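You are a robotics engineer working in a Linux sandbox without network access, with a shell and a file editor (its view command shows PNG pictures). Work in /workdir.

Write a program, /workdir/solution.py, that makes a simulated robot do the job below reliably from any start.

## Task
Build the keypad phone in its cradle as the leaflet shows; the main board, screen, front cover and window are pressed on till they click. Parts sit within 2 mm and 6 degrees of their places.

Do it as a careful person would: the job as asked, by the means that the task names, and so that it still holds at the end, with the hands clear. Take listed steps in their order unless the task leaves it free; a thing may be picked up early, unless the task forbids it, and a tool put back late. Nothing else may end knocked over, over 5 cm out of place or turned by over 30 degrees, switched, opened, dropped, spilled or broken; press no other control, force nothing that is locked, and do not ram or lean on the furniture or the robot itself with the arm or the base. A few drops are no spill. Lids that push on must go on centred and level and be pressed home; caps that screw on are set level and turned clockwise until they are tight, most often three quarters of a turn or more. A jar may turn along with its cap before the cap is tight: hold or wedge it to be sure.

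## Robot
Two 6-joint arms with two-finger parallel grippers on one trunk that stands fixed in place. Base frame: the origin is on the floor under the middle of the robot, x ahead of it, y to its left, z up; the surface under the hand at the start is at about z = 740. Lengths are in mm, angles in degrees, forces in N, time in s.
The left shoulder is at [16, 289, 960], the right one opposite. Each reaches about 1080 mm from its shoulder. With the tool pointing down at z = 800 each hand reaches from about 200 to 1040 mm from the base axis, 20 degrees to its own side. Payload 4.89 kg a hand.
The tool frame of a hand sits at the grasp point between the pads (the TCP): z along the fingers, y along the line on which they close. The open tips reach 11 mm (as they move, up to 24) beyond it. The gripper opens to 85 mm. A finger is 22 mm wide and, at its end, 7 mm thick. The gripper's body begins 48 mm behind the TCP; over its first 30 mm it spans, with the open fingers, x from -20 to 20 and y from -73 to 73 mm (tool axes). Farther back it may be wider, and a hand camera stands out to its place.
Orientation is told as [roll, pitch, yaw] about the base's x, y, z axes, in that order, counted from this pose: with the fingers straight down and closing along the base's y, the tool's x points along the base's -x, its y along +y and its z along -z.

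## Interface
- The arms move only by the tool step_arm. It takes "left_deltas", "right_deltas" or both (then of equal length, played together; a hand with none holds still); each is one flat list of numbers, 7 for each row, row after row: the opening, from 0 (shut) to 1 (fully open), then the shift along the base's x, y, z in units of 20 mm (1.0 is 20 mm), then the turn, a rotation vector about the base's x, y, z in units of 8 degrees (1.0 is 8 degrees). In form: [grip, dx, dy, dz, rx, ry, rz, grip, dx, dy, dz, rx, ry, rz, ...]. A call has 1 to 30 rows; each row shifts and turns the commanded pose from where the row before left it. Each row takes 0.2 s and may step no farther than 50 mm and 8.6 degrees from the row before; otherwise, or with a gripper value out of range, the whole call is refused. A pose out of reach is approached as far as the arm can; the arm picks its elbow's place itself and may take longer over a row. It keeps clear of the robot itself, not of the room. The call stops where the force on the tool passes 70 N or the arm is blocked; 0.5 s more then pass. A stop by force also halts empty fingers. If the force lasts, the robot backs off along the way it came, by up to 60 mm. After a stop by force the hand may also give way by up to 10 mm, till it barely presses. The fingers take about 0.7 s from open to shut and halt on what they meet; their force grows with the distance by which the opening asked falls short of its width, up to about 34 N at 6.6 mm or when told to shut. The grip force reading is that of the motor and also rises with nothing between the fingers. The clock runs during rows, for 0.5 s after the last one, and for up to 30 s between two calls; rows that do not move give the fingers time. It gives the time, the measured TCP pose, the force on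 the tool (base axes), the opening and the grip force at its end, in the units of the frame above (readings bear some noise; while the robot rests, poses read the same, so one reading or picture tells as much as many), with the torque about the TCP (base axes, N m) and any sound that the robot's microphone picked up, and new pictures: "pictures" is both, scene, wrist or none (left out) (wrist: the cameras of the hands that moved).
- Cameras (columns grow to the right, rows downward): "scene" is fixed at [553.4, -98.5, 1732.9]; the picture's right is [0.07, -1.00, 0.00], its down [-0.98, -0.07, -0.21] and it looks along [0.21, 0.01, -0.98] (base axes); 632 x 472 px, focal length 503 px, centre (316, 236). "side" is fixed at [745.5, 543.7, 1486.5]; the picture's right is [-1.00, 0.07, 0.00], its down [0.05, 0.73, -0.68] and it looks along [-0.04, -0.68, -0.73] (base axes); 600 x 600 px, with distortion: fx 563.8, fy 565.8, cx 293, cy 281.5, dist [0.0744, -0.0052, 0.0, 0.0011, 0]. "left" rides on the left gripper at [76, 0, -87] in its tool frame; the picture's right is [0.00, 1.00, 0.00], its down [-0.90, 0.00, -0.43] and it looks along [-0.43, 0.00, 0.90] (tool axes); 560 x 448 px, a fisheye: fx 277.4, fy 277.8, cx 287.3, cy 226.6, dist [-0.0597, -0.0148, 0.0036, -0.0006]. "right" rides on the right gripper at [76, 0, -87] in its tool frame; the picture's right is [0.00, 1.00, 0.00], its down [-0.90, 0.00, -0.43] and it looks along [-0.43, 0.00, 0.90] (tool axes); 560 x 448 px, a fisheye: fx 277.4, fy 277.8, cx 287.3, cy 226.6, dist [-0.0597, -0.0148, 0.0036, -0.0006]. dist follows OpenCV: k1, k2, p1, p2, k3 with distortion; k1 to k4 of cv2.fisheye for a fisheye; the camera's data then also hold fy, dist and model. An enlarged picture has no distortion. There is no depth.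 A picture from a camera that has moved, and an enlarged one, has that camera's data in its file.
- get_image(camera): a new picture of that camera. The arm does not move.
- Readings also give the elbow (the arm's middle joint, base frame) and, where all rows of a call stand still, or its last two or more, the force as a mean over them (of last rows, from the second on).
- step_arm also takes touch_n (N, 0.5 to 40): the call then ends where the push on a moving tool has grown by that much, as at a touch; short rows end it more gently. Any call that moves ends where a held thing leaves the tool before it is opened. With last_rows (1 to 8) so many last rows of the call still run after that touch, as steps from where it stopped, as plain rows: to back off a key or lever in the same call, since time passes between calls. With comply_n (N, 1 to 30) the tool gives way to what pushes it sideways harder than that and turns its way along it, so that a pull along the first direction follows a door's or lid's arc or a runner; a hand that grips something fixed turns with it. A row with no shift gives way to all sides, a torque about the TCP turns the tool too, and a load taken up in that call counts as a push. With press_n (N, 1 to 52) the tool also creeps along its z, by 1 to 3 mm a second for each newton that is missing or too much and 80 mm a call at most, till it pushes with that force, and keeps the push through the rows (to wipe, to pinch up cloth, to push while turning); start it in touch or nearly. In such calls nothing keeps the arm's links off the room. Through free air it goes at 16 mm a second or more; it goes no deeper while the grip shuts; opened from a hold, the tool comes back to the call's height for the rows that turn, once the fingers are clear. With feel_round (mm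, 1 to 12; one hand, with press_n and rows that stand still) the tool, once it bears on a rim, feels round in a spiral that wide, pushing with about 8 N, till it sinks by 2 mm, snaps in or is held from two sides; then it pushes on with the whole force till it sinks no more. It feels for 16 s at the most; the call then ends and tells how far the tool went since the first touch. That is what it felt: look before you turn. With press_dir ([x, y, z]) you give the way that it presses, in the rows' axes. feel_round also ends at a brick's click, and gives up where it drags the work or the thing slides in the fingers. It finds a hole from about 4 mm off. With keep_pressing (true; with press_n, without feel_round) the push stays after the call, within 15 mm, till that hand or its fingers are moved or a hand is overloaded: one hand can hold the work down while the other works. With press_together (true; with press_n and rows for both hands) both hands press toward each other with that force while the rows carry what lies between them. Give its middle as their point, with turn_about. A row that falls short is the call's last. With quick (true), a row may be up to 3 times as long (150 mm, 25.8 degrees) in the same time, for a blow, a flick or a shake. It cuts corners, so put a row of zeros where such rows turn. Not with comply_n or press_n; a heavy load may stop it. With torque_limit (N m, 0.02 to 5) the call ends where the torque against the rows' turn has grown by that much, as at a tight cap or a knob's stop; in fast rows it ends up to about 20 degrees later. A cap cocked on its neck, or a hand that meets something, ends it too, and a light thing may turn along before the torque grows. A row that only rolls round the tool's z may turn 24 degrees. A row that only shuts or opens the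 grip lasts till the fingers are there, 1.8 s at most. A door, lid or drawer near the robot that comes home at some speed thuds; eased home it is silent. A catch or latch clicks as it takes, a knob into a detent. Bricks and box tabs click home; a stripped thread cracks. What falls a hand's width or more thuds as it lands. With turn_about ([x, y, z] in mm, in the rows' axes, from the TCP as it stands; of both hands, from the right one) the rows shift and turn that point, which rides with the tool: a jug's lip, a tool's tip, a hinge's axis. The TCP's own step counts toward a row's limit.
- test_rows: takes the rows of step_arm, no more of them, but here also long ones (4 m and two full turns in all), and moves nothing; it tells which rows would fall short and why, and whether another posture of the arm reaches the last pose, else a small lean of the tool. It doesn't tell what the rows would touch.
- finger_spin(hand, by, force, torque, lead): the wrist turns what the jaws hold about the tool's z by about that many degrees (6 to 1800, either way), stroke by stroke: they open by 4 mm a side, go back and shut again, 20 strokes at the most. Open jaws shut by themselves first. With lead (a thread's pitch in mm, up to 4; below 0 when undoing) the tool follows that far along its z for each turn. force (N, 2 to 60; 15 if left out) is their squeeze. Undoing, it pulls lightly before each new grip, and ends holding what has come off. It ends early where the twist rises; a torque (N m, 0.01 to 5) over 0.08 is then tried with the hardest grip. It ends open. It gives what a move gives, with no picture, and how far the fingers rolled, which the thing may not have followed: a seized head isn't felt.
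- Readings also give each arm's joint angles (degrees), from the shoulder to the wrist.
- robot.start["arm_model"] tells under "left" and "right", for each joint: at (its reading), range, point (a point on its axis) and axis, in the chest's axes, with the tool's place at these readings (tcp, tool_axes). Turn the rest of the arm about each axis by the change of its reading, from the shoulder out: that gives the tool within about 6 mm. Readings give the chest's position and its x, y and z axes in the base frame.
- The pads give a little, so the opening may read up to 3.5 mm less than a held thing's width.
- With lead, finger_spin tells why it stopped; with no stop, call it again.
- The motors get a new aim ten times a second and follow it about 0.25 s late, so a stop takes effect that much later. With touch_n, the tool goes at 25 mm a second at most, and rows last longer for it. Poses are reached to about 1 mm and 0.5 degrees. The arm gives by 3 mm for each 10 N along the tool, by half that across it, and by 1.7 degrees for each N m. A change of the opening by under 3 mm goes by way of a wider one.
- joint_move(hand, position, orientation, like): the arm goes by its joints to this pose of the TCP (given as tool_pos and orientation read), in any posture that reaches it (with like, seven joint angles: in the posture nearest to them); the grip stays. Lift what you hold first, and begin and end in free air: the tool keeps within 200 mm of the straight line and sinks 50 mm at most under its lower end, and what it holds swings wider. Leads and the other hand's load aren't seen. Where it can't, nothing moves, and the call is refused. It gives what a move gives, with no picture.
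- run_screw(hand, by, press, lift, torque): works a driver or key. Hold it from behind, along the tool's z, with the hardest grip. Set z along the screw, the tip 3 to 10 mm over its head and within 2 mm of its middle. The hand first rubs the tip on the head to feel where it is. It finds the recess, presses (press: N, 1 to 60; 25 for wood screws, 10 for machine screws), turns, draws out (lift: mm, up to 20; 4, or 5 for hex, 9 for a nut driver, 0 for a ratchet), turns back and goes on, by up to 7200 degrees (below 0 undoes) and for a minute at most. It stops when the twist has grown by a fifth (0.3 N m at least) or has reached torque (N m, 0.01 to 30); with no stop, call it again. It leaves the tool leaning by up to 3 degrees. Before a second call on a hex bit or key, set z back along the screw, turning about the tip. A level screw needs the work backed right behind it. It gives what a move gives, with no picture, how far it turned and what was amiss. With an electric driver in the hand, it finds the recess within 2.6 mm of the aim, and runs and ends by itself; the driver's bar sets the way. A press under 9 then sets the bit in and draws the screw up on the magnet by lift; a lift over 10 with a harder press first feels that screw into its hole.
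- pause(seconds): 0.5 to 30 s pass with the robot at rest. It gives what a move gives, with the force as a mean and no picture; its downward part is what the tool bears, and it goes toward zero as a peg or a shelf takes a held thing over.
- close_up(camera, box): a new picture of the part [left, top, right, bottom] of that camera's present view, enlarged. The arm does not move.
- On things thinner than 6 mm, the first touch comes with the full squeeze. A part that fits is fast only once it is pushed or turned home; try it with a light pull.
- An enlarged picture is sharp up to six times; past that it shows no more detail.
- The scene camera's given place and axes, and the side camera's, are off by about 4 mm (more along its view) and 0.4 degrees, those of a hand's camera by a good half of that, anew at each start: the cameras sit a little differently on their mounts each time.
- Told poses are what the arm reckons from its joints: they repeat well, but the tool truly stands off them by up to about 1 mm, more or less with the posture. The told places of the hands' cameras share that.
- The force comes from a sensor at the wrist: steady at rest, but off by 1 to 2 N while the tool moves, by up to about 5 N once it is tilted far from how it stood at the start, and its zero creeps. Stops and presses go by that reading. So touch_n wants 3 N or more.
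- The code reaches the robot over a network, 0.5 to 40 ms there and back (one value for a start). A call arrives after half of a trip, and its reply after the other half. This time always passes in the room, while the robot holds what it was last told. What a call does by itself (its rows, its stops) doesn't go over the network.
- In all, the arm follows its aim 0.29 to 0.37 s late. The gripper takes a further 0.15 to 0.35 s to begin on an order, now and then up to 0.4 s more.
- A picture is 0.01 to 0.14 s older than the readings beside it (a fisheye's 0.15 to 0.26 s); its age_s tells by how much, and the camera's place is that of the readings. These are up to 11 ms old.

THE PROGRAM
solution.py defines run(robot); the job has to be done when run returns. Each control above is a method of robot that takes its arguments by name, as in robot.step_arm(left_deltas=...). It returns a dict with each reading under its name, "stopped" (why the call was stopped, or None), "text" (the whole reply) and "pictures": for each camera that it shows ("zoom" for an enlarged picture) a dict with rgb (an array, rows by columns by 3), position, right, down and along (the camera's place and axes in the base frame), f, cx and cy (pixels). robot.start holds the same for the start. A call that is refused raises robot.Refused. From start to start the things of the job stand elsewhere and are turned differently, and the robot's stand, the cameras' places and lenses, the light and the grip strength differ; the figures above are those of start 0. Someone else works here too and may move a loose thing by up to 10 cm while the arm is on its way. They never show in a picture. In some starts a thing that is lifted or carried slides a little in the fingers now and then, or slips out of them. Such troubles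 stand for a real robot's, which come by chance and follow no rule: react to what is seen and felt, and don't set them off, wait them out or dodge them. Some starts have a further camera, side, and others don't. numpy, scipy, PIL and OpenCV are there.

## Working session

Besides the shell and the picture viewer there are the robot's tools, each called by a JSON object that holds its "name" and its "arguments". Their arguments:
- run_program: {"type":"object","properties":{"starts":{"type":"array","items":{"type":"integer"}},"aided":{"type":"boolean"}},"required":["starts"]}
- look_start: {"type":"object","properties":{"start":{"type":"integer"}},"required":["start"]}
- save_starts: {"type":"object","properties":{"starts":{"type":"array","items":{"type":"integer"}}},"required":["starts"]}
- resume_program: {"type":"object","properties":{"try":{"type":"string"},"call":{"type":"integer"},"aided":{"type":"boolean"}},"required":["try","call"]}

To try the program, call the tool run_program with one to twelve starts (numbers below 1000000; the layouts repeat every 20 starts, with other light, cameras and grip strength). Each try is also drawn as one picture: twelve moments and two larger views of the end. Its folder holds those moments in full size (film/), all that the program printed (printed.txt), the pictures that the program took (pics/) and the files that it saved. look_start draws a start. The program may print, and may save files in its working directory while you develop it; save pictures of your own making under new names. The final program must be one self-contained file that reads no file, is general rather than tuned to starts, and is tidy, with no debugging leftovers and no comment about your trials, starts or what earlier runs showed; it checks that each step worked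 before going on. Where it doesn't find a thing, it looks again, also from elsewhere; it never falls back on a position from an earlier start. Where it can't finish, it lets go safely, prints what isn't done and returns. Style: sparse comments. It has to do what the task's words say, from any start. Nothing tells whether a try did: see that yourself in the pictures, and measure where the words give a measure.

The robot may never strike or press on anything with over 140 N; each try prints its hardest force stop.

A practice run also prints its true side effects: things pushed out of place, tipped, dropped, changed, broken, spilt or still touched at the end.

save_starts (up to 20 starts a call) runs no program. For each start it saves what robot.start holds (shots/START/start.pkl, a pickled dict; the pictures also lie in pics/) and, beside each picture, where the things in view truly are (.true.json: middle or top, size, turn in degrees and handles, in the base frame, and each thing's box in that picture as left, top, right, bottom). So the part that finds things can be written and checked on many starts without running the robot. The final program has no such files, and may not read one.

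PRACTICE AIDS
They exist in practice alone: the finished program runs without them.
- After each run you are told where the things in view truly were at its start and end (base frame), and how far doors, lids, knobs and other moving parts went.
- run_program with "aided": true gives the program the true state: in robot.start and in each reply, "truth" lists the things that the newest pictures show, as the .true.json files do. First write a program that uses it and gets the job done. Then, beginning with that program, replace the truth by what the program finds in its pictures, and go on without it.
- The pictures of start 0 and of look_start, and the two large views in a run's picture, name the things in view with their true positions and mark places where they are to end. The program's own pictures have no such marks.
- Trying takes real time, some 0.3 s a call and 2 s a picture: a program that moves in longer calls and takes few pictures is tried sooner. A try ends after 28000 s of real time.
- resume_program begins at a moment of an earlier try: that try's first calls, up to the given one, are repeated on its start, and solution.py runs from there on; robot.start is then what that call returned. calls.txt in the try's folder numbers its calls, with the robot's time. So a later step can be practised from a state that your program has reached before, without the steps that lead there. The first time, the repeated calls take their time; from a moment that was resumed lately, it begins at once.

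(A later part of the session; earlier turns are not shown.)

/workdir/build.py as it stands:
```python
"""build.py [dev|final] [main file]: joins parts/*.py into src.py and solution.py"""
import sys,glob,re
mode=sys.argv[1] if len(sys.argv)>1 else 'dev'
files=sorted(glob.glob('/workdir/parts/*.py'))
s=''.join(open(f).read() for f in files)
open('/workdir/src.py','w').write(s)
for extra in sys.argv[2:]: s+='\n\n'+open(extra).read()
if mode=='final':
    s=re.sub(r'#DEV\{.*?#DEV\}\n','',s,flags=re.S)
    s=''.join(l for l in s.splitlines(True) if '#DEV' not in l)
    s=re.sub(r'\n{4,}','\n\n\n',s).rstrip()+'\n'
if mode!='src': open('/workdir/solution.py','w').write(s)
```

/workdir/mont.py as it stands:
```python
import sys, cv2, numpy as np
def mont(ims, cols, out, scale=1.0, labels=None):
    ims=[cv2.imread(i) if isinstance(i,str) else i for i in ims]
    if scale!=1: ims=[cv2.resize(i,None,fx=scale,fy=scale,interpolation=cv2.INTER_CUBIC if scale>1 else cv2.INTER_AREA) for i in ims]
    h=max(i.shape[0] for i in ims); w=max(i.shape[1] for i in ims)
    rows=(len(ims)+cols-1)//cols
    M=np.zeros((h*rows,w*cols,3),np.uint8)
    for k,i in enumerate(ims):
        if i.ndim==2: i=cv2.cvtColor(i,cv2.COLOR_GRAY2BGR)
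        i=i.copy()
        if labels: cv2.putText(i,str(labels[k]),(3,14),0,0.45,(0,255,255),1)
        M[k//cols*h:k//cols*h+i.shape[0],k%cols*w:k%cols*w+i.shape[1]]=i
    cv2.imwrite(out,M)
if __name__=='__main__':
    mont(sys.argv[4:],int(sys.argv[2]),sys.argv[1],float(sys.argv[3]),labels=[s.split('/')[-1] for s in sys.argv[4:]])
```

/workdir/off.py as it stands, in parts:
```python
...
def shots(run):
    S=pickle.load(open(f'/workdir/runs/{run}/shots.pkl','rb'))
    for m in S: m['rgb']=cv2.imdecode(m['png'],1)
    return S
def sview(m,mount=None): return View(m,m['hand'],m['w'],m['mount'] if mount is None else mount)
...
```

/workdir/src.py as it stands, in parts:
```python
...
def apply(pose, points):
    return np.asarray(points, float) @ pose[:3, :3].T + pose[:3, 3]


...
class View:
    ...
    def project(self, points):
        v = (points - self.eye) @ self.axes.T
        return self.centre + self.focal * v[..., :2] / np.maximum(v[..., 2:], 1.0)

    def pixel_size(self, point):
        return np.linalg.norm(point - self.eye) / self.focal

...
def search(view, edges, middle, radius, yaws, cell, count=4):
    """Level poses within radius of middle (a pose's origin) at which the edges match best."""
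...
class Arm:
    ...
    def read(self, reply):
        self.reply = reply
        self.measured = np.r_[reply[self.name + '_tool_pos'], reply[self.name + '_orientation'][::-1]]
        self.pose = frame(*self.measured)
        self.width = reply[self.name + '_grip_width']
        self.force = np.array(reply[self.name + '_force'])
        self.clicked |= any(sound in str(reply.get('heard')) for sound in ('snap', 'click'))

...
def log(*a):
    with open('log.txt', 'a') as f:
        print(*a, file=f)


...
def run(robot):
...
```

{"name": "run_program", "arguments": {"starts": [21,23,24,25,26,27,28,30]}}

```text
start 21: the program ran to its end; ended at 802 s after 423 calls; force stops 0; side effects: none; picture: runs/029_start21/film.png
truly, at the start (base frame, mm): back shell middle [634.0, -55.0, 745.0], turned -14.0 degrees; slim battery middle [799.0, 78.0, 754.0], turned -97.0 degrees; round loudspeaker middle [745.0, 124.0, 754.0], turned -97.0 degrees; vibration motor middle [740.0, 86.0, 754.0], turned -97.0 degrees; square camera middle [735.0, 46.0, 754.0], turned -97.0 degrees; torch lamp middle [695.0, 130.0, 754.0], turned -97.0 degrees; earpiece middle [690.0, 93.0, 753.0], turned -97.0 degrees; microphone middle [685.0, 53.0, 753.0], turned -97.0 degrees; number keypad middle [845.0, -290.0, 754.0], turned -95.0 degrees; call keypad middle [912.0, -375.0, 754.0], turned -95.0 degrees; main board middle [628.0, 101.0, 752.0], turned -97.0 degrees; small screen middle [919.0, -305.0, 753.0], turned -95.0 degrees; front cover middle [730.0, -315.0, 749.0], turned -14.0 degrees; screen window middle [839.0, -358.0, 752.0], turned -95.0 degrees; button cap middle [638.0, 365.0, 756.0], turned -90.0 degrees; charge display middle [705.0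, 335.0, 754.0], turned -90.0 degrees
truly, at the end (base frame, mm): back shell middle [740.0, -90.0, 757.0], turned -90.0 degrees; slim battery middle [740.0, -67.0, 756.0], turned -90.0 degrees; round loudspeaker middle [732.0, -108.0, 756.0], turned -100.0 degrees; vibration motor middle [753.0, -109.0, 756.0], turned -90.0 degrees; square camera middle [740.0, -128.0, 756.0], turned -90.0 degrees; torch lamp middle [740.0, -140.0, 756.0], turned -90.0 degrees; earpiece middle [740.0, -142.0, 762.0], turned -90.0 degrees; microphone middle [737.0, -37.0, 762.0], turned -90.0 degrees; number keypad middle [741.0, -58.0, 764.0], turned -90.0 degrees; call keypad middle [741.0, -82.0, 764.0], turned -90.0 degrees; main board middle [740.0, -90.0, 761.0], turned -90.0 degrees; small screen middle [740.0, -114.0, 762.0], turned -90.0 degrees; front cover middle [740.0, -90.0, 762.0], turned -90.0 degrees; screen window middle [740.0, -115.0, 767.0], turned -89.0 degrees; power bank lid middle [620.0, 590.0, 747.0], turned -90.0 degrees; button cap middle [638.0, 365.0, 756.0], turned -90.0 degrees
The phone is built.

start 23: the program ran to its end; ended at 948 s after 496 calls; force stops 0; side effects: none; picture: runs/029_start23/film.png
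truly, at the start (base frame, mm): back shell middle [584.0, 42.0, 745.0], turned -39.0 degrees; slim battery middle [723.0, 245.0, 754.0], turned -97.0 degrees; round loudspeaker middle [669.0, 290.0, 754.0], turned -97.0 degrees; vibration motor middle [664.0, 252.0, 754.0], turned -97.0 degrees; square camera middle [659.0, 212.0, 754.0], turned -97.0 degrees; torch lamp middle [619.0, 296.0, 754.0], turned -97.0 degrees; earpiece middle [614.0, 258.0, 753.0], turned -97.0 degrees; microphone middle [609.0, 218.0, 753.0], turned -97.0 degrees; number keypad middle [668.0, -177.0, 754.0], turned -106.0 degrees; call keypad middle [719.0, -273.0, 754.0], turned -106.0 degrees; main board middle [552.0, 266.0, 752.0], turned -97.0 degrees; small screen middle [738.0, -206.0, 753.0], turned -106.0 degrees; front cover middle [579.0, -189.0, 749.0], turned -106.0 degrees; screen window middle [649.0, -243.0, 752.0], turned -106.0 degrees; small parts board middle [636.0, 255.0, 745.0], turned -97.0 degrees; button cap middle [588.0, 465.0, 756.0], turned -90.0 degrees
truly, at the end (base frame, mm): back shell middle [690.0, 9.0, 757.0], turned -90.0 degrees; slim battery middle [690.0, 31.0, 756.0], turned -90.0 degrees; round loudspeaker middle [683.0, -10.0, 756.0], turned -98.0 degrees; vibration motor middle [704.0, -10.0, 756.0], turned -90.0 degrees; square camera middle [690.0, -29.0, 756.0], turned -90.0 degrees; torch lamp middle [691.0, -41.0, 756.0], turned -90.0 degrees; earpiece middle [691.0, -43.0, 762.0], turned -90.0 degrees; microphone middle [686.0, 61.0, 762.0], turned -90.0 degrees; number keypad middle [690.0, 41.0, 764.0], turned -90.0 degrees; call keypad middle [691.0, 17.0, 764.0], turned -90.0 degrees; main board middle [690.0, 9.0, 761.0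], turned -90.0 degrees; small screen middle [691.0, -15.0, 762.0], turned -89.0 degrees; front cover middle [690.0, 9.0, 762.0], turned -90.0 degrees; screen window middle [690.0, -16.0, 767.0], turned -90.0 degrees; button cap middle [588.0, 465.0, 756.0], turned -90.0 degrees; charging board middle [655.0, 497.0, 758.0], turned -90.0 degrees
The phone is built.

start 24: the program ran to its end; ended at 834 s after 446 calls; force stops 0; side effects: none; picture: runs/029_start24/film.png
truly, at the start (base frame, mm): back shell middle [551.0, 46.0, 745.0], turned 172.0 degrees; slim battery middle [711.0, 273.0, 754.0], turned -70.0 degrees; round loudspeaker middle [642.0, 289.0, 754.0], turned -70.0 degrees; vibration motor middle [655.0, 253.0, 754.0], turned -70.0 degrees; square camera middle [668.0, 215.0, 754.0], turned -70.0 degrees; torch lamp middle [595.0, 272.0, 754.0], turned -70.0 degrees; earpiece middle [608.0, 236.0, 753.0], turned -70.0 degrees; microphone middle [621.0, 198.0, 753.0], turned -70.0 degrees; number keypad middle [677.0, -199.0, 754.0], turned -119.0 degrees; call keypad middle [705.0, -303.0, 754.0], turned -119.0 degrees; main board middle [548.0, 215.0, 752.0], turned -70.0 degrees; small screen middle [739.0, -242.0, 753.0], turned -119.0 degrees; front cover middle [588.0, -191.0, 749.0], turned -119.0 degrees; screen window middle [644.0, -258.0, 752.0], turned -119.0 degrees; fascia parts board middle [651.0, -225.0, 745.0], turned -119.0 degrees; small parts board middle [628.0, 243.0, 745.0], turned -70.0 degrees
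truly, at the end (base frame, mm): back shell middle [690.0, 10.0, 757.0], turned -90.0 degrees; slim battery middle [690.0, 32.0, 756.0], turned -90.0 degrees; round loudspeaker middle [682.0, -9.0, 756.0], turned -73.0 degrees; vibration motor middle [702.0, -9.0, 756.0], turned -90.0 degrees; square camera middle [690.0, -29.0, 756.0], turned -90.0 degrees; torch lamp middle [690.0, -41.0, 756.0], turned -90.0 degrees; earpiece middle [690.0, -42.0, 762.0], turned -90.0 degrees; number keypad middle [690.0, 41.0, 764.0], turned -90.0 degrees; call keypad middle [690.0, 17.0, 764.0], turned -90.0 degrees; main board middle [690.0, 10.0, 761.0], turned -90.0 degrees; small screen middle [690.0, -14.0, 762.0], turned -90.0 degrees; front cover middle [690.0, 10.0, 762.0], turned -90.0 degrees; screen window middle [690.0, -16.0, 767.0], turned -92.0 degrees; button cap middle [588.0, 465.0, 756.0], turned -90.0 degrees; charging board middle [655.0, 497.0, 758.0], turned -90.0 degrees; charge display middle [655.0, 435.0, 754.0], turned -90.0 degrees
The phone is built.

start 25: the program ran to its end; ended at 1185 s after 612 calls; force stops 0; side effects: none; picture: runs/029_start25/film.png
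truly, at the start (base frame, mm): back shell middle [528.0, -116.0, 745.0], turned -150.0 degrees; slim battery middle [732.0, 214.0, 754.0], turned -82.0 degrees; round loudspeaker middle [667.0, 243.0, 754.0], turned -82.0 degrees; vibration motor middle [673.0, 205.0, 754.0], turned -82.0 degrees; square camera middle [679.0, 166.0, 754.0], turned -82.0 degrees; torch lamp middle [618.0, 235.0, 754.0], turned -82.0 degrees; number keypad middle [681.0, -250.0, 754.0], turned -91.0 degrees; call keypad middle [754.0, -330.0, 754.0], turned -91.0 degrees; main board middle [561.0, 188.0, 752.0], turned -82.0 degrees; small screen middle [756.0, -260.0, 753.0], turned -91.0 degrees; front cover middle [598.0, -284.0, 749.0], turned -91.0 degrees; screen window middle [679.0, -318.0, 752.0], turned -91.0 degrees; small parts board middle [645.0, 201.0, 745.0], turned -82.0 degrees; charge display middle [655.0, 385.0, 754.0], turned -90.0 degrees; torch plate middle [730.0, 373.0, 753.0], turned -90.0 degrees; button cap middle [588.0, 415.0, 756.0], turned -90.0 degrees
truly, at the end (base frame, mm): back shell middle [690.0, -40.0, 757.0], turned -90.0 degrees; slim battery middle [691.0, -17.0, 756.0], turned -90.0 degrees; round loudspeaker middle [683.0, -59.0, 756.0], turned -72.0 degrees; vibration motor middle [703.0, -58.0, 756.0], turned -90.0 degrees; square camera middle [690.0, -78.0, 756.0], turned -91.0 degrees; torch lamp middle [691.0, -90.0, 756.0], turned -90.0 degrees; number keypad middle [691.0, -8.0, 764.0], turned -90.0 degrees; call keypad middle [691.0, -32.0, 764.0], turned -90.0 degrees; main board middle [690.0, -40.0, 761.0], turned -90.0 degrees; small screen middle [690.0, -64.0, 762.0], turned -90.0 degrees; front cover middle [690.0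, -40.0, 762.0], turned -90.0 degrees; screen window middle [690.0, -65.0, 767.0], turned -89.0 degrees; button cap middle [588.0, 415.0, 756.0], turned -90.0 degrees; power bank lid middle [570.0, 640.0, 747.0], turned -90.0 degrees; charging board middle [655.0, 447.0, 758.0], turned -90.0 degrees; charge display middle [655.0, 385.0, 754.0], turned -90.0 degrees
Trouble: the window is not in its seat.
Trouble: the fingers missed the window.
Trouble: the fingers missed the window.
Trouble: the fingers missed the window.
The phone is built.

start 26: the program ran to its end; ended at 890 s after 482 calls; force stops 0; side effects: none; picture: runs/029_start26/film.png
truly, at the start (base frame, mm): back shell middle [499.0, -11.0, 745.0], turned -145.0 degrees; slim battery middle [634.0, 217.0, 754.0], turned -89.0 degrees; round loudspeaker middle [573.0, 254.0, 754.0], turned -89.0 degrees; vibration motor middle [574.0, 216.0, 754.0], turned -89.0 degrees; square camera middle [575.0, 176.0, 754.0], turned -89.0 degrees; torch lamp middle [523.0, 253.0, 754.0], turned -89.0 degrees; earpiece middle [524.0, 215.0, 753.0], turned -89.0 degrees; microphone middle [525.0, 175.0, 753.0], turned -89.0 degrees; number keypad middle [607.0, -133.0, 754.0], turned -85.0 degrees; call keypad middle [689.0, -204.0, 754.0], turned -85.0 degrees; main board middle [461.0, 213.0, 752.0], turned -89.0 degrees; small screen middle [682.0, -134.0, 753.0], turned -85.0 degrees; front cover middle [509.0, -196.0, 749.0], turned 38.0 degrees; screen window middle [613.0, -201.0, 752.0], turned -85.0 degrees; small parts board middle [546.0, 215.0, 745.0], turned -89.0 degrees; fascia parts board middle [600.0, -170.0, 745.0], turned -85.0 degrees
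truly, at the end (base frame, mm): back shell middle [640.0, 10.0, 757.0], turned -90.0 degrees; slim battery middle [640.0, 32.0, 756.0], turned -90.0 degrees; round loudspeaker middle [631.0, -9.0, 756.0], turned -88.0 degrees; vibration motor middle [652.0, -9.0, 756.0], turned -90.0 degrees; square camera middle [639.0, -28.0, 756.0], turned -90.0 degrees; torch lamp middle [639.0, -41.0, 756.0], turned -90.0 degrees; earpiece middle [639.0, -42.0, 762.0], turned -90.0 degrees; microphone middle [636.0, 62.0, 762.0], turned -90.0 degrees; number keypad middle [639.0, 42.0, 764.0], turned -90.0 degrees; call keypad middle [640.0, 18.0, 764.0], turned -90.0 degrees; main board middle [640.0, 10.0, 761.0], turned -90.0 degrees; small screen middle [639.0, -14.0, 762.0], turned -91.0 degrees; front cover middle [640.0, 10.0, 762.0], turned -90.0 degrees; screen window middle [639.0, -15.0, 767.0], turned -90.0 degrees; button cap middle [538.0, 465.0, 756.0], turned -90.0 degrees; charging board middle [605.0, 497.0, 758.0], turned -90.0 degrees
The phone is built.

start 27: the program ran to its end; ended at 993 s after 499 calls; force stops 0; side effects: none; picture: runs/029_start27/film.png
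truly, at the start (base frame, mm): back shell middle [618.0, -103.0, 745.0], turned 129.0 degrees; slim battery middle [739.0, 119.0, 754.0], turned -82.0 degrees; round loudspeaker middle [674.0, 148.0, 754.0], turned -82.0 degrees; vibration motor middle [679.0, 111.0, 754.0], turned -82.0 degrees; square camera middle [685.0, 71.0, 754.0], turned -82.0 degrees; torch lamp middle [625.0, 141.0, 754.0], turned -82.0 degrees; earpiece middle [630.0, 104.0, 753.0], turned -82.0 degrees; microphone middle [635.0, 64.0, 753.0], turned -82.0 degrees; number keypad middle [744.0, -293.0, 754.0], turned -108.0 degrees; call keypad middle [791.0, -391.0, 754.0], turned -108.0 degrees; main board middle [567.0, 95.0, 752.0], turned -82.0 degrees; small screen middle [813.0, -324.0, 753.0], turned -108.0 degrees; front cover middle [655.0, -302.0, 749.0], turned -108.0 degrees; screen window middle [723.0, -358.0, 752.0], turned -108.0 degrees; small parts board middle [652.0, 107.0, 745.0], turned -82.0 degrees; fascia parts board middle [723.0, -324.0, 745.0], turned -108.0 degrees
truly, at the end (base frame, mm): back shell middle [740.0, -90.0, 757.0], turned -90.0 degrees; slim battery middle [740.0, -69.0, 756.0], turned -90.0 degrees; round loudspeaker middle [732.0, -109.0, 756.0], turned -81.0 degrees; vibration motor middle [753.0, -109.0, 756.0], turned -90.0 degrees; square camera middle [740.0, -129.0, 756.0], turned -90.0 degrees; torch lamp middle [740.0, -141.0, 756.0], turned -90.0 degrees; earpiece middle [630.0, 104.0, 753.0], turned -82.0 degrees; microphone middle [736.0, -38.0, 763.0], turned -60.0 degrees; number keypad middle [744.0, -293.0, 754.0], turned -108.0 degrees; call keypad middle [791.0, -391.0, 754.0], turned -108.0 degrees; main board middle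 [740.0, -91.0, 761.0], turned -90.0 degrees; small screen middle [740.0, -114.0, 762.0], turned -90.0 degrees; front cover middle [655.0, -302.0, 749.0], turned -108.0 degrees; screen window middle [723.0, -358.0, 752.0], turned -108.0 degrees; power bank lid middle [620.0, 590.0, 747.0], turned -90.0 degrees; button cap middle [638.0, 365.0, 756.0], turned -90.0 degrees
Trouble: stopped in row 10 (left hand): the held thing left the tool.
Trouble: the fingers missed the battery.
Trouble: the microphone is not in its seat.
Trouble: the fingers met something by the microphone.
Trouble: the fingers missed the microphone.
Trouble: the fingers missed the microphone.
Trouble: the fingers missed the microphone.
Trouble: the fingers missed the microphone.
Trouble: the fingers missed the microphone.
Trouble: the fingers missed the microphone.
Trouble: the fingers missed the microphone.
Trouble: the fingers missed the microphone.
Stopped: it gave up.
Not built in: microphone, earpiece, call keypad, number keypad, front cover, window.

start 28: the program ran to its end; ended at 1559 s after 848 calls; force stops 0; side effects: none; picture: runs/029_start28/film.png
truly, at the start (base frame, mm): back shell middle [591.0, 2.0, 745.0], turned -13.0 degrees; slim battery middle [771.0, 147.0, 754.0], turned -92.0 degrees; round loudspeaker middle [712.0, 186.0, 754.0], turned -92.0 degrees; vibration motor middle [711.0, 149.0, 754.0], turned -92.0 degrees; square camera middle [709.0, 109.0, 754.0], turned -92.0 degrees; torch lamp middle [662.0, 188.0, 754.0], turned -92.0 degrees; earpiece middle [661.0, 150.0, 753.0], turned -92.0 degrees; number keypad middle [662.0, -180.0, 754.0], turned -87.0 degrees; call keypad middle [742.0, -254.0, 754.0], turned -87.0 degrees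; main board middle [598.0, 152.0, 752.0], turned -92.0 degrees; small screen middle [737.0, -184.0, 753.0], turned -87.0 degrees; front cover middle [583.0, -236.0, 749.0], turned 72.0 degrees; screen window middle [666.0, -248.0, 752.0], turned -87.0 degrees; fascia parts board middle [654.0, -217.0, 745.0], turned -87.0 degrees; small parts board middle [683.0, 149.0, 745.0], turned -92.0 degrees; charge display middle [705.0, 385.0, 754.0], turned -90.0 degrees
truly, at the end (base frame, mm): back shell middle [740.0, -40.0, 757.0], turned -90.0 degrees; slim battery middle [740.0, -17.0, 756.0], turned -90.0 degrees; round loudspeaker middle [712.0, 186.0, 754.0], turned -92.0 degrees; vibration motor middle [753.0, -58.0, 757.0], turned -90.0 degrees; square camera middle [709.0, 109.0, 754.0], turned -92.0 degrees; torch lamp middle [662.0, 188.0, 754.0], turned -92.0 degrees; earpiece middle [661.0, 150.0, 753.0], turned -92.0 degrees; number keypad middle [662.0, -180.0, 754.0], turned -87.0 degrees; call keypad middle [742.0, -254.0, 754.0], turned -87.0 degrees; main board middle [598.0, 152.0, 752.0], turned -92.0 degrees; small screen middle [737.0, -184.0, 753.0], turned -87.0 degrees; front cover middle [583.0, -236.0, 749.0], turned 72.0 degrees; screen window middle [666.0, -248.0, 752.0], turned -87.0 degrees; button cap middle [638.0, 415.0, 756.0], turned -90.0 degrees; power bank lid middle [620.0, 640.0, 747.0], turned -90.0 degrees; charging board middle [705.0, 447.0, 758.0], turned -90.0 degrees
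Trouble: stopped in row 4 (right hand): the held thing left the tool.
Trouble: the vibration motor is not in its seat.
Trouble: the vibration motor is not to be seen.
Trouble: the vibration motor is not to be seen.
Trouble: the vibration motor is not to be seen.
Trouble: the vibration motor is not to be seen.
Trouble: the vibration motor is not to be seen.
Trouble: the vibration motor is not to be seen.
Trouble: the vibration motor is not to be seen.
Trouble: the vibration motor is not to be seen.
Trouble: the vibration motor is not to be seen.
Stopped: it gave up.
Not built in: vibration motor, loudspeaker, torch lamp, camera, main board, screen, microphone, earpiece, call keypad, number keypad, front cover, window.

start 30: the program ran to its end; ended at 1180 s after 594 calls; force stops 0; side effects: none; picture: runs/029_start30/film.png
truly, at the start (base frame, mm): back shell middle [561.0, 116.0, 745.0], turned -43.0 degrees; slim battery middle [789.0, 326.0, 754.0], turned -85.0 degrees; round loudspeaker middle [726.0, 359.0, 754.0], turned -85.0 degrees; vibration motor middle [729.0, 321.0, 754.0], turned -85.0 degrees; square camera middle [732.0, 281.0, 754.0], turned -85.0 degrees; torch lamp middle [676.0, 355.0, 754.0], turned -85.0 degrees; earpiece middle [679.0, 317.0, 753.0], turned -85.0 degrees; microphone middle [682.0, 277.0, 753.0], turned -85.0 degrees; number keypad middle [689.0, -31.0, 754.0], turned -95.0 degrees; call keypad middle [758.0, -115.0, 754.0], turned -95.0 degrees; main board middle [616.0, 312.0, 752.0], turned -85.0 degrees; small screen middle [763.0, -45.0, 753.0], turned -95.0 degrees; front cover middle [575.0, -60.0, 749.0], turned 77.0 degrees; screen window middle [684.0, -99.0, 752.0], turned -95.0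 degrees; small parts board middle [701.0, 319.0, 745.0], turned -85.0 degrees; torch plate middle [730.0, 523.0, 753.0], turned -90.0 degrees
truly, at the end (base frame, mm): back shell middle [690.0, 110.0, 757.0], turned -90.0 degrees; slim battery middle [690.0, 132.0, 756.0], turned -90.0 degrees; round loudspeaker middle [682.0, 91.0, 756.0], turned -84.0 degrees; vibration motor middle [703.0, 91.0, 756.0], turned -90.0 degrees; square camera middle [690.0, 72.0, 756.0], turned -90.0 degrees; torch lamp middle [690.0, 60.0, 756.0], turned -91.0 degrees; earpiece middle [690.0, 58.0, 762.0], turned -92.0 degrees; microphone middle [686.0, 162.0, 762.0], turned -90.0 degrees; number keypad middle [690.0, 142.0, 764.0], turned -90.0 degrees; call keypad middle [690.0, 118.0, 764.0], turned -90.0 degrees; main board middle [690.0, 110.0, 761.0], turned -90.0 degrees; small screen middle [690.0, 86.0, 762.0], turned -91.0 degrees; front cover middle [690.0, 110.0, 762.0], turned -90.0 degrees; screen window middle [690.0, 85.0, 767.0], turned -89.0 degrees; button cap middle [588.0, 565.0, 756.0], turned -90.0 degrees; charge display middle [655.0, 535.0, 754.0], turned -90.0 degrees
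Trouble: the earpiece is not in its seat.
Trouble: the fingers missed the earpiece.
Trouble: the fingers missed the earpiece.
The phone is built.
```

```bash
cd /workdir; for s in "27 microphone 42" "28 vibration 36"; do set -- $s; echo "== $1"; grep -v -e '^      #' -e '  seen' -e 'phone:' runs/029_start$1/log.txt | sed -n "/^PART $2/,\$p" | sed -E 's/ box .*//; s/ +/ /g' | cut -c1-130 | head -$(( $3 * 2 )) | tr '\n' '|' | sed 's/| \[picture \([0-9]*\)[^|]*/ <\1>/g' | tr '|' '\n'; done
```

```text
== 27
PART microphone <84>
 seek microphone 0.92 [637.5 63.03 747.9 -81.23 0. 0. ]
 grip Grip(turn=0, shift=0, width=12, tips=-0.3, lean=0) [0. 0.7 0.85 0.85 0.7 0.85 0.85 1.34 1.34] <85>
 locate microphone 0.98 [634.9 64.49 750.47 -82.26 0. 0. ] moved [-1.84 -2.35 2.57 -1.03]
 felt 1.05 pose [634.95 64.22 751.52 -82.11 0. 0. ] 1.0 <86>
 open fingers 1.0 [ 0.26 -0.24 -23.88 179.94 0.2 -0.1 ]  <87>
 in hand 0.44 [ 0.18 -0.02 0. -0. -0. 0. ] w 12.4 9.9 <88> <89>
 in hand 0.5 [ 1.46 -0.28 0. -0.03 0. 0.02] w 12.4 9.9 <90>
 in hand 0.6 [-0.03 -0.05 -0. -0.03 0. 0.03] w 12.4 9.8
 DOWN microphone False [ 0.14 -0.28 2.6 0.01 -0.1 -0.13] F [ 0.3 -0.1 -0.3] <91>
 INSPECT microphone 0.4 0.38 [ 0.72 -0.7 -0.91] <92>
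 seek microphone 0.58 [732.95 -92.95 765.95 -90.95 0. 0. ]
TROUBLE the microphone is not in its seat
PART microphone
 grip Grip(turn=0, shift=0, width=12, tips=-0.3, lean=0) [0. 0.7 0.85 0.85 0.7 0.85 0.85 1.34 1.34] <93>
 locate microphone 0.51 [735.38 -94.76 764.63 -91.19 -0. 0. ] moved [ 1.77 2.46 -1.32 -0.24]
 felt -3.22 pose [735.29 -93.91 761.42 -90.53 0. 0. ] 0.64
TROUBLE the fingers met something by the microphone
PART microphone
 grip Grip(turn=0, shift=0, width=12, tips=np.float64(2.800314805269818), lean=32) [7.93 8.63 7.28 7.28 7.13 7.28 7.28 4.97 4.97] <94>
 locate microphone 0.48 [735.36 -92.64 759.66 -90.61 0. 0. ] moved [-1.27 0.06 -1.76 -0.08]
 felt 1.66 pose [735.4 -93.11 761.32 -90.36 0. 0. ] 0.51 <95>
 open fingers 0.47 [-12.72 -0.15 -26.71 179.72 -32.1 0.07] 
TROUBLE the fingers missed the microphone
PART microphone
 grip Grip(turn=90, shift=0, width=5.08, tips=np.float64(2.9003387125319025), lean=32) [8.17 8.87 7.52 7.52 7.37 7.52 7.52 6.71 5. <96>
 locate microphone 0.54 [744.37 -94.06 761.92 -90.39 0. 0. ] moved [ 0.89 8.98 0.6 -0.03]
 felt -0.4 pose [744.53 -94.07 761.52 -90.4 0. 0. ] 0.57 <97>
 open fingers 0.54 [-12.18 -0.03 -26.92 -89.58 0.06 -32. ] 
TROUBLE the fingers missed the microphone
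PART microphone
 grip Grip(turn=0, shift=0, width=12, tips=np.float64(2.7003128167222714), lean=32) [7.7 8.4 7.05 7.05 6.9 7.05 7.05 6.24 6.24] <98>
 locate microphone 0.53 [744.77 -94.96 762.54 -90.3 0. 0. ] moved [0.88 0.24 1.03 0.1 ]
 felt -1.23 pose [744.82 -94.63 761.32 -90.15 0. 0. ] 0.6 <99>
 open fingers 0.47 [-12.25 -0.24 -26.87 179.89 -31.9 0.06] 
TROUBLE the fingers missed the microphone
PART microphone
 grip Grip(turn=90, shift=0, width=5.08, tips=np.float64(2.9003285915352537), lean=32) [8.17 8.87 7.52 7.52 7.37 7.52 7.52 8.21 6. <100>
 locate microphone 0.55 [745.56 -94.48 761.99 -90.31 0. 0. ] moved [-0.16 0.74 0.67 -0.15]
 felt -0.57 pose [745.75 -94.49 761.42 -90.37 0. 0. ] 0.57 <101>
 open fingers 0.54 [-12.44 -0.34 -26.77 -90.12 0.02 -32.2 ] 
TROUBLE the fingers missed the microphone
PART microphone
 grip Grip(turn=90, shift=0, width=5.08, tips=np.float64(2.8003387595554843), lean=0) [7.93 8.63 7.28 7.28 7.13 7.28 7.28 7.97 7.9 <102>
 locate microphone 0.54 [745.23 -94.48 761.98 -90.48 0. 0. ] moved [-0. -0.53 0.57 -0.11]
 felt -0.67 pose [745.45 -94.49 761.32 -90.41 0. 0. ] 0.57 <103>
 open fingers 0.58 [ 0.46 0.34 -27.19 -90.07 -0. -0.2 ] 
TROUBLE the fingers missed the microphone
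PART microphone
 grip Grip(turn=0, shift=-7.5, width=12, tips=np.float64(2.9003188023359145), lean=0) [8.17 8.87 7.52 7.52 8.87 7.52 7.52 8.21 8.2 <104>
 locate microphone 0.52 [745.17 -94.73 762.49 -90.37 -0. 0. ] moved [ 0.24 -0.27 1.18 0.04]
 felt -1.08 pose [745.22 -94.42 761.42 -90.2 0. 0. ] 0.6 <105>
 open fingers 0.56 [ -7.7 -0.19 -27.25 -179.79 -0.3 -0.2 ] 
TROUBLE the fingers missed the microphone
PART microphone
 grip Grip(turn=90, shift=7.5, width=5.08, tips=np.float64(2.8003340670324635), lean=0) [7.93 8.63 8.78 7.28 8.63 7.28 7.28 7.97 7 <106>
 locate microphone 0.54 [734.89 -94.48 762.05 -90.4 0. 0. ] moved [ 0.09 -10.33 0.63 -0.21]
 felt -0.83 pose [735.02 -94.48 761.22 -90.38 -0. 0. ] 0.57 <107>
 open fingers 0.5 [ -7.36 0.41 -27.23 -90.32 0.1 -0.4 ] 
TROUBLE the fingers missed the microphone
== 28
PART vibration motor <36>
 seek vibration motor 0.96 [712.7 148.61 748.87 -91.77 0. 0. ]
 grip Grip(turn=0, shift=0, width=7, tips=1.5, lean=0) [0. 0.7 0.85 0.85 0.7 0.85 0.85 1.34 1.34] <37>
 locate vibration motor 0.53 [710.74 148.26 751.53 -91.67 -0. -0. ] moved [ 0.41 -1.95 2.65 0.09]
 felt -0.37 pose [710.73 148.17 751.16 -91.72 -0. -0. ] 0.98 <38>
 open fingers 0.98 [ 0.49 -0.01 -25.75 0.3 0.1 0. ]  <39>
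 in hand 0.89 [ 0.15 0.33 -0. 0. 0.02 -0.01] w 6.8 8.5 <40> <41>
 in hand 1.0 [-0.03 0.01 0. 0.02 0.04 -0.01] w 6.8 8.8
 DOWN vibration motor False [ 0.05 0.1 2.54 -0.05 -0.25 0.19] F [ 0. -0.6 0.5] <42>
 INSPECT vibration motor 0.73 0.37 [ 0.24 -0.8 -0.01]
 TAP vibration motor 2.14 False
 COAX vibration motor [ 0.24 -0.8 -0. -0.01 0. 0. ] excess 2.44 <43>
 INSPECT vibration motor 0.7 0.34 [ 0.23 0.04 -0.91]
 TAP vibration motor 2.14 False
 COAX vibration motor [ 0.23 0.04 -0. -0.91 0. -0. ] excess 2.24 <44>
 INSPECT vibration motor 0.75 0.36 [-0.12 -0.54 -0.83]
 TAP vibration motor 2.24 False
 COAX vibration motor [-0.12 -0.54 0. -0.83 -0. 0. ] excess 2.24 <45>
 INSPECT vibration motor 0.68 0.34 [-0.13 0.23 -0.47]
 TAP vibration motor 2.04 False
TROUBLE the vibration motor is not in its seat
PART vibration motor
 grip Grip(turn=0, shift=0, width=7, tips=np.float64(4.101691981306613), lean=32) [5.35 6.05 8.07 6.2 7.92 8.07 8.07 3.89 5.76] <46>
 locate vibration motor 0.36 [754.33 -59.45 752.76 -90.31 0. -0. ] moved [ 0.51 1.38 -0.65 0.17] <47>
 seek vibration motor 0.41 [754.01 -58.87 755.2 -90.3 -0. -0. ] <48>
 seek vibration motor 0.0 [752.95 51.07 754.11 -90.48 0. 0. ] <49>
 seek vibration motor 0.0 [ 752.95 -168.93 748. -90.48 0. 0. ] <50>
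 seek vibration motor 0.0 [662.95 -58.93 754.11 -90.48 0. 0. ] <51>
 seek vibration motor 0.13 [753.62 -58.72 749.55 -90.03 -0. -0. ] <52>
 seek vibration motor 0.13 [926.53 145.04 746.93 -90.77 0. -0. ] <53>
 seek vibration motor 0.0 [662.95 51.07 754.11 -90.48 0. 0. ] <54>
 seek vibration motor 0.0 [ 662.95 -168.93 748. -90.48 0. 0. ] <55>
 seek vibration motor 0.15 [906.76 -77.1 748.24 -81.68 -0. 0. ] <56> <57> <58> <59> <60> <61> <62> <63> <64> <65> <66> <67> <68> <69> <70> <71> <72> <73> <74>
```

```bash
cd /workdir; cat > crop.py <<'E'
"""crop.py radius_mm  run:pic:x:y:z ... : montage of crops about base-frame points"""
from off import *
import glob
r_mm=float(sys.argv[1]); ims=[];labs=[];C={}
for a in sys.argv[2:]:
    run,pics,*p=a.split(':')
    if run not in C: C[run]=shots(glob.glob(f'runs/{run}*')[0][5:])
    for i in map(int,pics.split(',')):
        m=C[run][i]; v=sview(m)
        P=np.array(p,float) if p else apply(m['hand'],(0,0,-25.))
        c=v.project(P).astype(int); r=int(r_mm/v.pixel_size(P))
        im=np.pad(m['rgb'][:,:,::-1],((600,600),(600,600),(0,0)))[c[1]+600-r:c[1]+600+r,c[0]+600-r:c[0]+600+r]
        ims.append(cv2.resize(im,(360,360),interpolation=cv2.INTER_CUBIC)); labs.append(f'{run[4:]} {i} {m["tag"][:14]}')
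mont(ims,min(4,len(ims)),'v/a.png',1,labs)
E
python3 crop.py 16 029_start27:86,87,89,90 029_start27:91:736:-38:763 029_start28:37:711:148:755 029_start28:39,41 029_start28:42,43,45,46:753:-59:757
```

```text
(no output)
```

View /workdir/v/a.png

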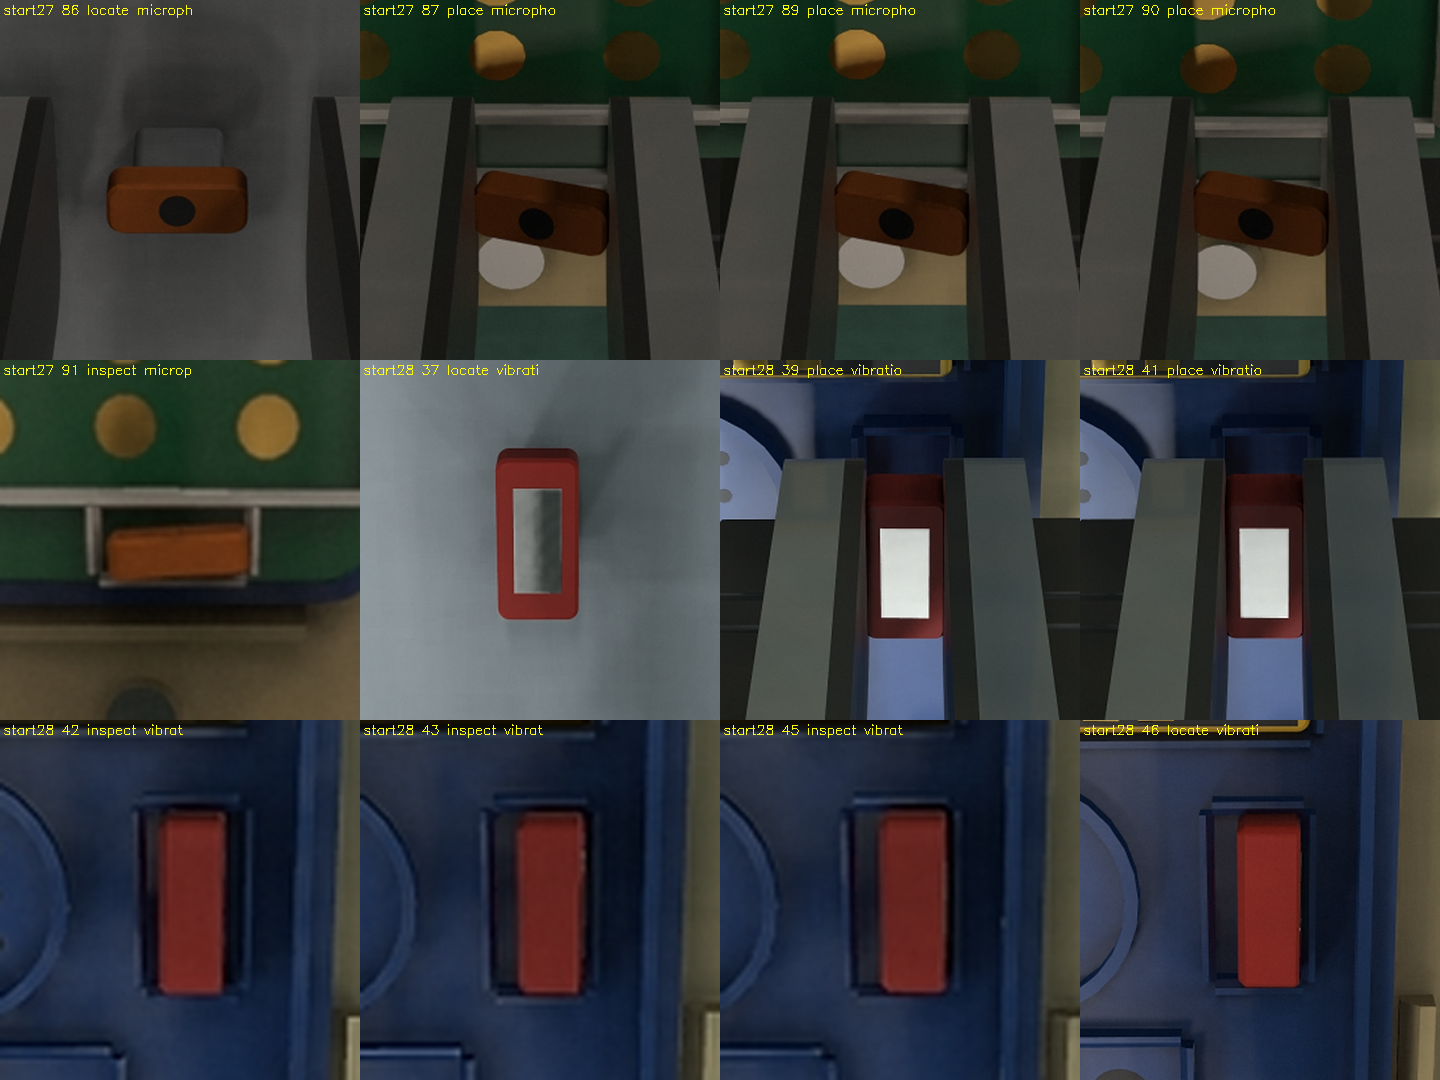

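```bash
cd /workdir; python3 - <<'E'
import re,glob,collections
R=collections.defaultdict(list)
for d in sorted(glob.glob('runs/02[4-9]_*/log.txt')):
    st=d.split('/')[1].replace('start','')
    L=open(d).read().splitlines()
    for i,l in enumerate(L):
        m=re.match(r'  DOWN (.*) (True|False) \[(.*?)\]',l)
        if m:
            v=list(map(float,m[3].split())); ins=next((x for x in L[i:i+14] if 'INSPECT' in x),''); tap=next((x for x in L[i:i+22] if 'TAP' in x or 'TROUBLE' in x or 'COAX' in x),'')
            t=re.search(r'TAP .* (-?[\d.]+) ',tap); t=float(t[1]) if t else 9
            k=re.search(r'([\d.]+) ([\d.]+) \[(.*)\]',ins)
            R[m[1]].append((st,m[2][0],v,t,k and (k[2],k[3].split())))
for p,rs in R.items():
    bad=[r for r in rs if r[3]>1.3]
    print(p,len(rs),'taps',' '.join(f'{r[3]:.1f}' for r in rs), 'touched',sum(r[1]=='T' for r in rs))
    for r in bad: print('     ',r)
E
grep -n -A12 'DOWN vibration' runs/029_start28/log.txt | grep '#' | cut -c1-150 | head -4;  grep -B12 'DOWN microphone' runs/029_start27/log.txt | grep '#' | cut -c1-150|tail -2; grep -A4 'open fingers' runs/029_start27/log.txt | grep '#' | tail -40 | grep -e 'o=8.5' | cut -c1-150 | head -3
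```

```text
back shell 13 taps 9.0 0.0 0.3 0.1 0.2 0.1 0.3 0.3 0.1 0.4 0.1 0.1 0.6 touched 2
      ('024_9', 'F', [0.17, -0.01, 0.52, -0.14, -0.12, -0.03], 9, ('0.96', ['0.07', '-0.42', '-0.04']))
battery 13 taps 9.0 0.5 0.5 0.4 0.2 0.5 0.5 0.7 0.3 0.5 0.3 0.2 0.6 touched 0
      ('024_9', 'F', [0.22, 0.24, 2.6, -0.01, -0.14, 0.08], 9, ('0.92', ['-0.86', '0.07', '0.01']))
vibration motor 12 taps 9.0 0.3 0.6 0.2 0.5 0.4 0.4 0.3 0.4 0.4 2.1 0.7 touched 0
      ('024_9', 'F', [-0.25, -0.17, 2.64, -0.1, 0.03, 0.19], 9, ('0.51', ['0.26', '0.1', '0.59']))
      ('029_28', 'F', [0.05, 0.1, 2.54, -0.05, -0.25, 0.19], 2.14, ('0.37', ['0.24', '-0.8', '-0.01']))
loudspeaker 11 taps 9.0 0.4 0.8 0.4 0.6 0.4 9.0 0.6 0.6 0.5 1.0 touched 0
      ('024_9', 'F', [0.26, 0.02, 4.8, -0.16, -0.11, -0.16], 9, ('0.53', ['-0.46', '-0.06', '-0.']))
      ('029_24', 'F', [-0.36, -0.08, 4.5, -0.33, -0.08, -0.13], 9, ('0.59', ['-0.03', '1.66', '-0.5']))
torch lamp 11 taps 9.0 9.0 0.4 0.6 0.4 0.5 0.6 0.5 0.4 0.7 0.8 touched 0
      ('024_9', 'F', [0.18, -0.12, 3.0, 0.06, -0.2, 0.07], 9, ('0.93', ['0.03', '0.19', '0.16']))
      ('025_19', 'F', [0.09, -0.24, 2.71, -0.19, -0.38, 0.1], 9, ('0.88', ['0.', '-1.81', '7.06']))
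camera 11 taps 9.0 0.1 0.3 2.6 0.2 0.2 0.6 0.3 0.3 0.2 9.0 touched 0
      ('024_9', 'F', [0.1, 0.16, 3.6, -0.24, 0.01, 0.09], 9, ('0.89', ['-0.09', '0.25', '0.8']))
      ('025_22', 'F', [-0.09, -0.06, 3.52, 0.19, -0.16, -0.09], 2.6, ('0.73', ['0.9', '-0.29', '0.06']))
      ('029_30', 'F', [-0.5, -0.21, 3.69, -0.11, 0.28, -0.08], 9, ('0.83', ['-0.51', '1.09', '1.05']))
main board 11 taps 9.0 0.3 0.6 0.1 0.3 0.1 0.3 0.1 0.1 0.2 0.5 touched 1
      ('024_9', 'F', [0.1, 0.14, 1.31, -0.17, -0.15, 0.17], 9, ('0.56', ['0.05', '-0.15', '-0.14']))
screen 11 taps 9.0 0.6 0.9 0.7 0.5 0.4 0.2 0.2 0.0 0.4 0.3 touched 1
      ('024_9', 'F', [-0.05, 0.1, 2.2, -0.03, -0.04, 0.17], 9, ('0.94', ['0.09', '-0.01', '-0.23']))
microphone 11 taps 9.0 0.4 0.7 0.5 0.3 0.3 0.4 0.2 0.4 9.0 0.7 touched 1
      ('024_9', 'F', [0.16, 0.19, 2.7, 0.2, -0.0, 0.33], 9, ('0.94', ['-0.11', '0.07', '0.25']))
      ('029_27', 'F', [0.14, -0.28, 2.6, 0.01, -0.1, -0.13], 9, ('0.38', ['0.72', '-0.7', '-0.91']))
earpiece 11 taps 9.0 0.9 0.9 0.7 0.8 0.6 0.7 0.3 0.8 1.9 0.7 touched 0
      ('024_9', 'F', [0.2, 0.12, 3.61, -0.11, -0.2, -0.03], 9, ('0.38', ['0.56', '-0.04', '-0.39']))
      ('029_30', 'F', [0.04, -0.31, 3.47, 0.13, 0.02, 0.06], 1.95, ('0.39', ['-0.15', '-0.96', '1.27']))
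call keypad 10 taps 9.0 0.8 0.7 0.8 0.4 0.2 0.4 0.3 0.2 0.2 touched 0
      ('024_9', 'F', [-0.27, -0.03, 2.97, -0.01, 0.07, 0.18], 9, ('0.83', ['0.54', '-0.15', '-0.22']))
number keypad 10 taps 9.0 0.8 0.8 0.8 0.6 0.3 0.2 0.2 0.1 0.8 touched 1
      ('024_9', 'F', [-0.16, 0.17, 2.74, 0.09, 0.09, 0.05], 9, ('0.77', ['0.38', '0.15', '0.29']))
front cover 10 taps 9.0 0.8 1.6 0.1 1.1 3.6 0.7 0.4 0.3 0.8 touched 3
      ('024_9', 'F', [0.38, 0.18, 1.0, 0.15, -0.23, -0.22], 9, None)
      ('025_20', 'F', [-0.35, -0.1, 1.22, 0.13, 0.19, 0.33], 1.61, ('0.96', ['-0.27', '-0.36', '-0.07']))
      ('029_23', 'T', [-0.02, 0.16, 3.25, 0.1, 0.04, -0.02], 3.59, ('0.72', ['0.31', '-0.29', '0.53']))
window 11 taps 9.0 0.4 0.4 0.3 0.3 0.3 0.2 4.0 0.3 0.1 0.1 touched 3
      ('024_9', 'F', [0.22, 0.48, 3.08, -0.04, 0.13, 0.11], 9, ('0.48', ['0.08', '0.13', '0.77']))
      ('029_25', 'T', [0.06, 0.33, 6.73, 0.18, -0.27, -1.2], 4.0, ('0.51', ['-0.95', '-0.2', '-0.22']))
200-      #138 l t=266.9 n=3 at [752.2 -58.5 781.8 -89.9  -0.3   0.2] err [-0.3  0.1 -0.  -0.1 -0.2  0.1] F [-0.8 -0.8  0.3] o=8.3 w=8.7 g=0.0   
201-      #139 l t=268.5 n=5 at [752.3 -58.7 796.2 -89.9  -0.3   0.2] err [-0.2 -0.1  0.4 -0.1 -0.2  0.1] F [ 0.4 -0.3 -0.6] o=8.3 w=9.3 g=0.1   
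202-      #140 l t=270.4 n=6 at [ 752.6 -108.9  805.9  -89.8   -0.1   -0.2] err [-0.   0.3 -0.1  0.2 -0.1 -0.2] F [ 0.2 -0.9  0.7] o=85.0 w=85.2 g=0.0
207-      #142 l t=273.4 n=6 at [753.9 -58.9 793.3 -89.8  -0.2  -0.2] err [ 0.3 -0.1  0.1  0.2 -0.2 -0.2] F [ 0.5 -0.3  0.7] o=0.0 w=0.0 g=24.4   
      #385 r t=767.2 n=7 at [735.9 -39.7 792.8  90.    0.1   0.1] err [-0.3 -0.3  0.1  0.   0.1  0.1] F [ 0.5 -0.2 -0.5] o=8.5 w=12.4 g=9.8   
      #387 r t=769.4 n=7 at [735.9 -39.5 787.3  90.    0.1   0.1] err [-0.3 -0.1  0.3  0.   0.   0.1] F [ 0.3 -0.1 -0.3] o=8.5 w=12.4 g=9.4 {'touch_n'
      #373 r t=747.9 n=3 at [634.8  64.  775.4  97.9   0.2  -0.1] err [-0.1 -0.2 -0.1  0.   0.1 -0.1] F [ 0.2  0.2 -0.2] o=8.5 w=12.4 g=9.4   
      #374 r t=749.6 n=5 at [635.   63.9 787.4  97.9   0.2  -0.1] err [ 0.1 -0.3 -0.1  0.   0.1 -0.1] F [ 0.2  0.1 -1.4] o=8.5 w=12.4 g=9.5   
      #375 r t=752.3 n=10 at [736.5 -37.9 792.5  90.    0.1   0.1] err [ 0.1  0.4 -0.2  0.1  0.1  0.1] F [ 0.  -0.2 -0.2] o=8.5 w=12.4 g=9.9   
```

```bash
cd /workdir; cat resume.py; grep -B7 'DOWN vibration' runs/029_start28/log.txt | grep '#' | cut -c1-190 | tail -4; sed -n '135,139p' runs/029_start28/calls.txt | cut -c1-200; for s in "24 loud" "30 camera" "30 earp" "25 window"; do set -- $s; grep -B1 -A1 "DOWN $2" runs/029_start$1/log.txt | head -3| cut -c1-150; done
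```

```text
"""resume.py RUN 'part name' [n parts]: builds a solution.py that goes on from that try's state"""
import sys,glob,pickle,base64,subprocess
d=glob.glob('/workdir/runs/%s*'%sys.argv[1])[0]
S=pickle.load(open(d+'/states.pkl','rb')); name=[k for k in S if sys.argv[2] in k][0]; s=S[name]
n=int(sys.argv[3]) if len(sys.argv)>3 else 99
open('/workdir/x_tmp.py','w').write('''
def run(robot):
    import base64
    s = pickle.loads(base64.b64decode(%r))
    P = {p.name: p for p in ORDER + [CRADLE]}
    job = Job.__new__(Job)
    job.arms = []
    CALLS[0] = s['call']
    for v, lens in zip(s['arms'], s['lens']):
        a = Arm.__new__(Arm); vars(a).update(v); a.robot = robot; a.lens = dict(lens, rgb=np.zeros((448, 560, 3))); a.reply = robot.start
        job.arms.append(a)
    job.arm = job.arms[s['arm']]
    job.places = {P[k]: v for k, v in s['places'].items()}
    job.seats = {P[k]: v for k, v in s['seats'].items()}
    job.kit = s['kit']; job.laid = None; job.tried = []; job.homes = {P[k]: v for k, v in s.get('homes', {}).items()}
    k = ORDER.index(P[%r])
    try:
        job.assemble(ORDER[k:k + %d])
    except Trouble as t:
        print(t)
    finally:
        dump()
    for arm in job.arms:
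        arm.park()
'''%(base64.b64encode(pickle.dumps(s)),name,n))
subprocess.run(['python3','build.py','dev','x_tmp.py'])
print(d.split('/')[-1],'call',s['call'],name)
      #135 l t=263.5 n=7 at [752.3 -58.7 787.1 -89.9  -0.3   0.2] err [-0.2 -0.2 -0.  -0.1 -0.2  0.1] F [-0.4  0.1  1.1] o=3.5 w=6.8 g=8.8   
      #137 l t=265.7 n=7 at [752.5 -58.5 781.7 -89.9  -0.3   0.2] err [ 0.   0.1 -0.1 -0.1 -0.2  0.1] F [ 0.  -0.6  0.5] o=3.5 w=6.8 g=8.4 {'touch_n': 3.0}  
135 263.5 s step_arm
136 263.5 s close_up
137 265.7 s step_arm
138 266.9 s step_arm
139 268.5 s step_arm
      #140 l t=278.0 n=5 at [682.7  -9.3 781.7 -90.4  -0.1  -0.2] err [-0.1  0.4 -0.1 -0.3 -0.1 -0.2] F [-0.4  0.1  0. ] o=14.6 w=18.1 g=7.2 {'touch_n
  DOWN loudspeaker False [-0.36 -0.08  4.5  -0.33 -0.08 -0.13] F [-0.4  0.1  0. ]
      #141 l t=279.3 n=3 at [682.7  -9.3 781.8 -89.9  -0.1  -0.2] err [-0.1  0.4  0.   0.2 -0.1 -0.2] F [-0.2  0.   0.1] o=19.6 w=19.9 g=0.1   
      #201 l t=394.4 n=6 at [689.4  73.2 782.6 -90.2   0.2  -0.1] err [-0.3 -0.4  0.4  0.1  0.2 -0.1] F [ 0.3 -0.2  1.4] o=7.5 w=11.2 g=13.0 {'touch_n
  DOWN camera False [-0.5  -0.21  3.69 -0.11  0.28 -0.08] F [ 0.3 -0.2  1.4]
      #202 l t=395.7 n=3 at [689.4  73.2 782.7 -90.2   0.2  -0.1] err [-0.3 -0.4  0.5  0.1  0.2 -0.1] F [ 0.4 -0.2  0.3] o=12.7 w=13.2 g=0.1   
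      #342 l t=667.8 n=6 at [689.9  51.4 786.9 -89.8   0.    0.1] err [-0.1 -0.1  0.1 -0.   0.   0.1] F [ 0.7  0.4 -0.1] o=10.6 w=14.0 g=13.0 {'touch_
  DOWN earpiece False [ 0.04 -0.31  3.47  0.13  0.02  0.06] F [ 0.7  0.4 -0.1]
      #343 l t=669.8 n=3 at [689.9  51.4 786.9 -89.8   0.    0. ] err [-0.1 -0.1  0.1 -0.   0.  -0. ] F [0.4 0.5 0. ] o=15.5 w=15.9 g=0.1   
      #465 r t=889.8 n=7 at [689.5 -65.7 791.8 -90.6   0.    1. ] err [ 0.2 -0.1  3.6  0.1 -0.1 -0.1] F [ 0.1 -0.4  0. ] o=36.5 w=40.0 g=16.5 {'touch_
  DOWN window True [ 0.06  0.33  6.73  0.18 -0.27 -1.2 ] F [ 0.1 -0.4  0. ]
      #466 r t=891.1 n=3 at [689.5 -65.7 791.9 -90.6   0.    1. ] err [ 0.2 -0.1  0.1  0.1 -0.1 -0.1] F [-0.4 -0.6 -0.8] o=41.5 w=42.0 g=0.0   
```

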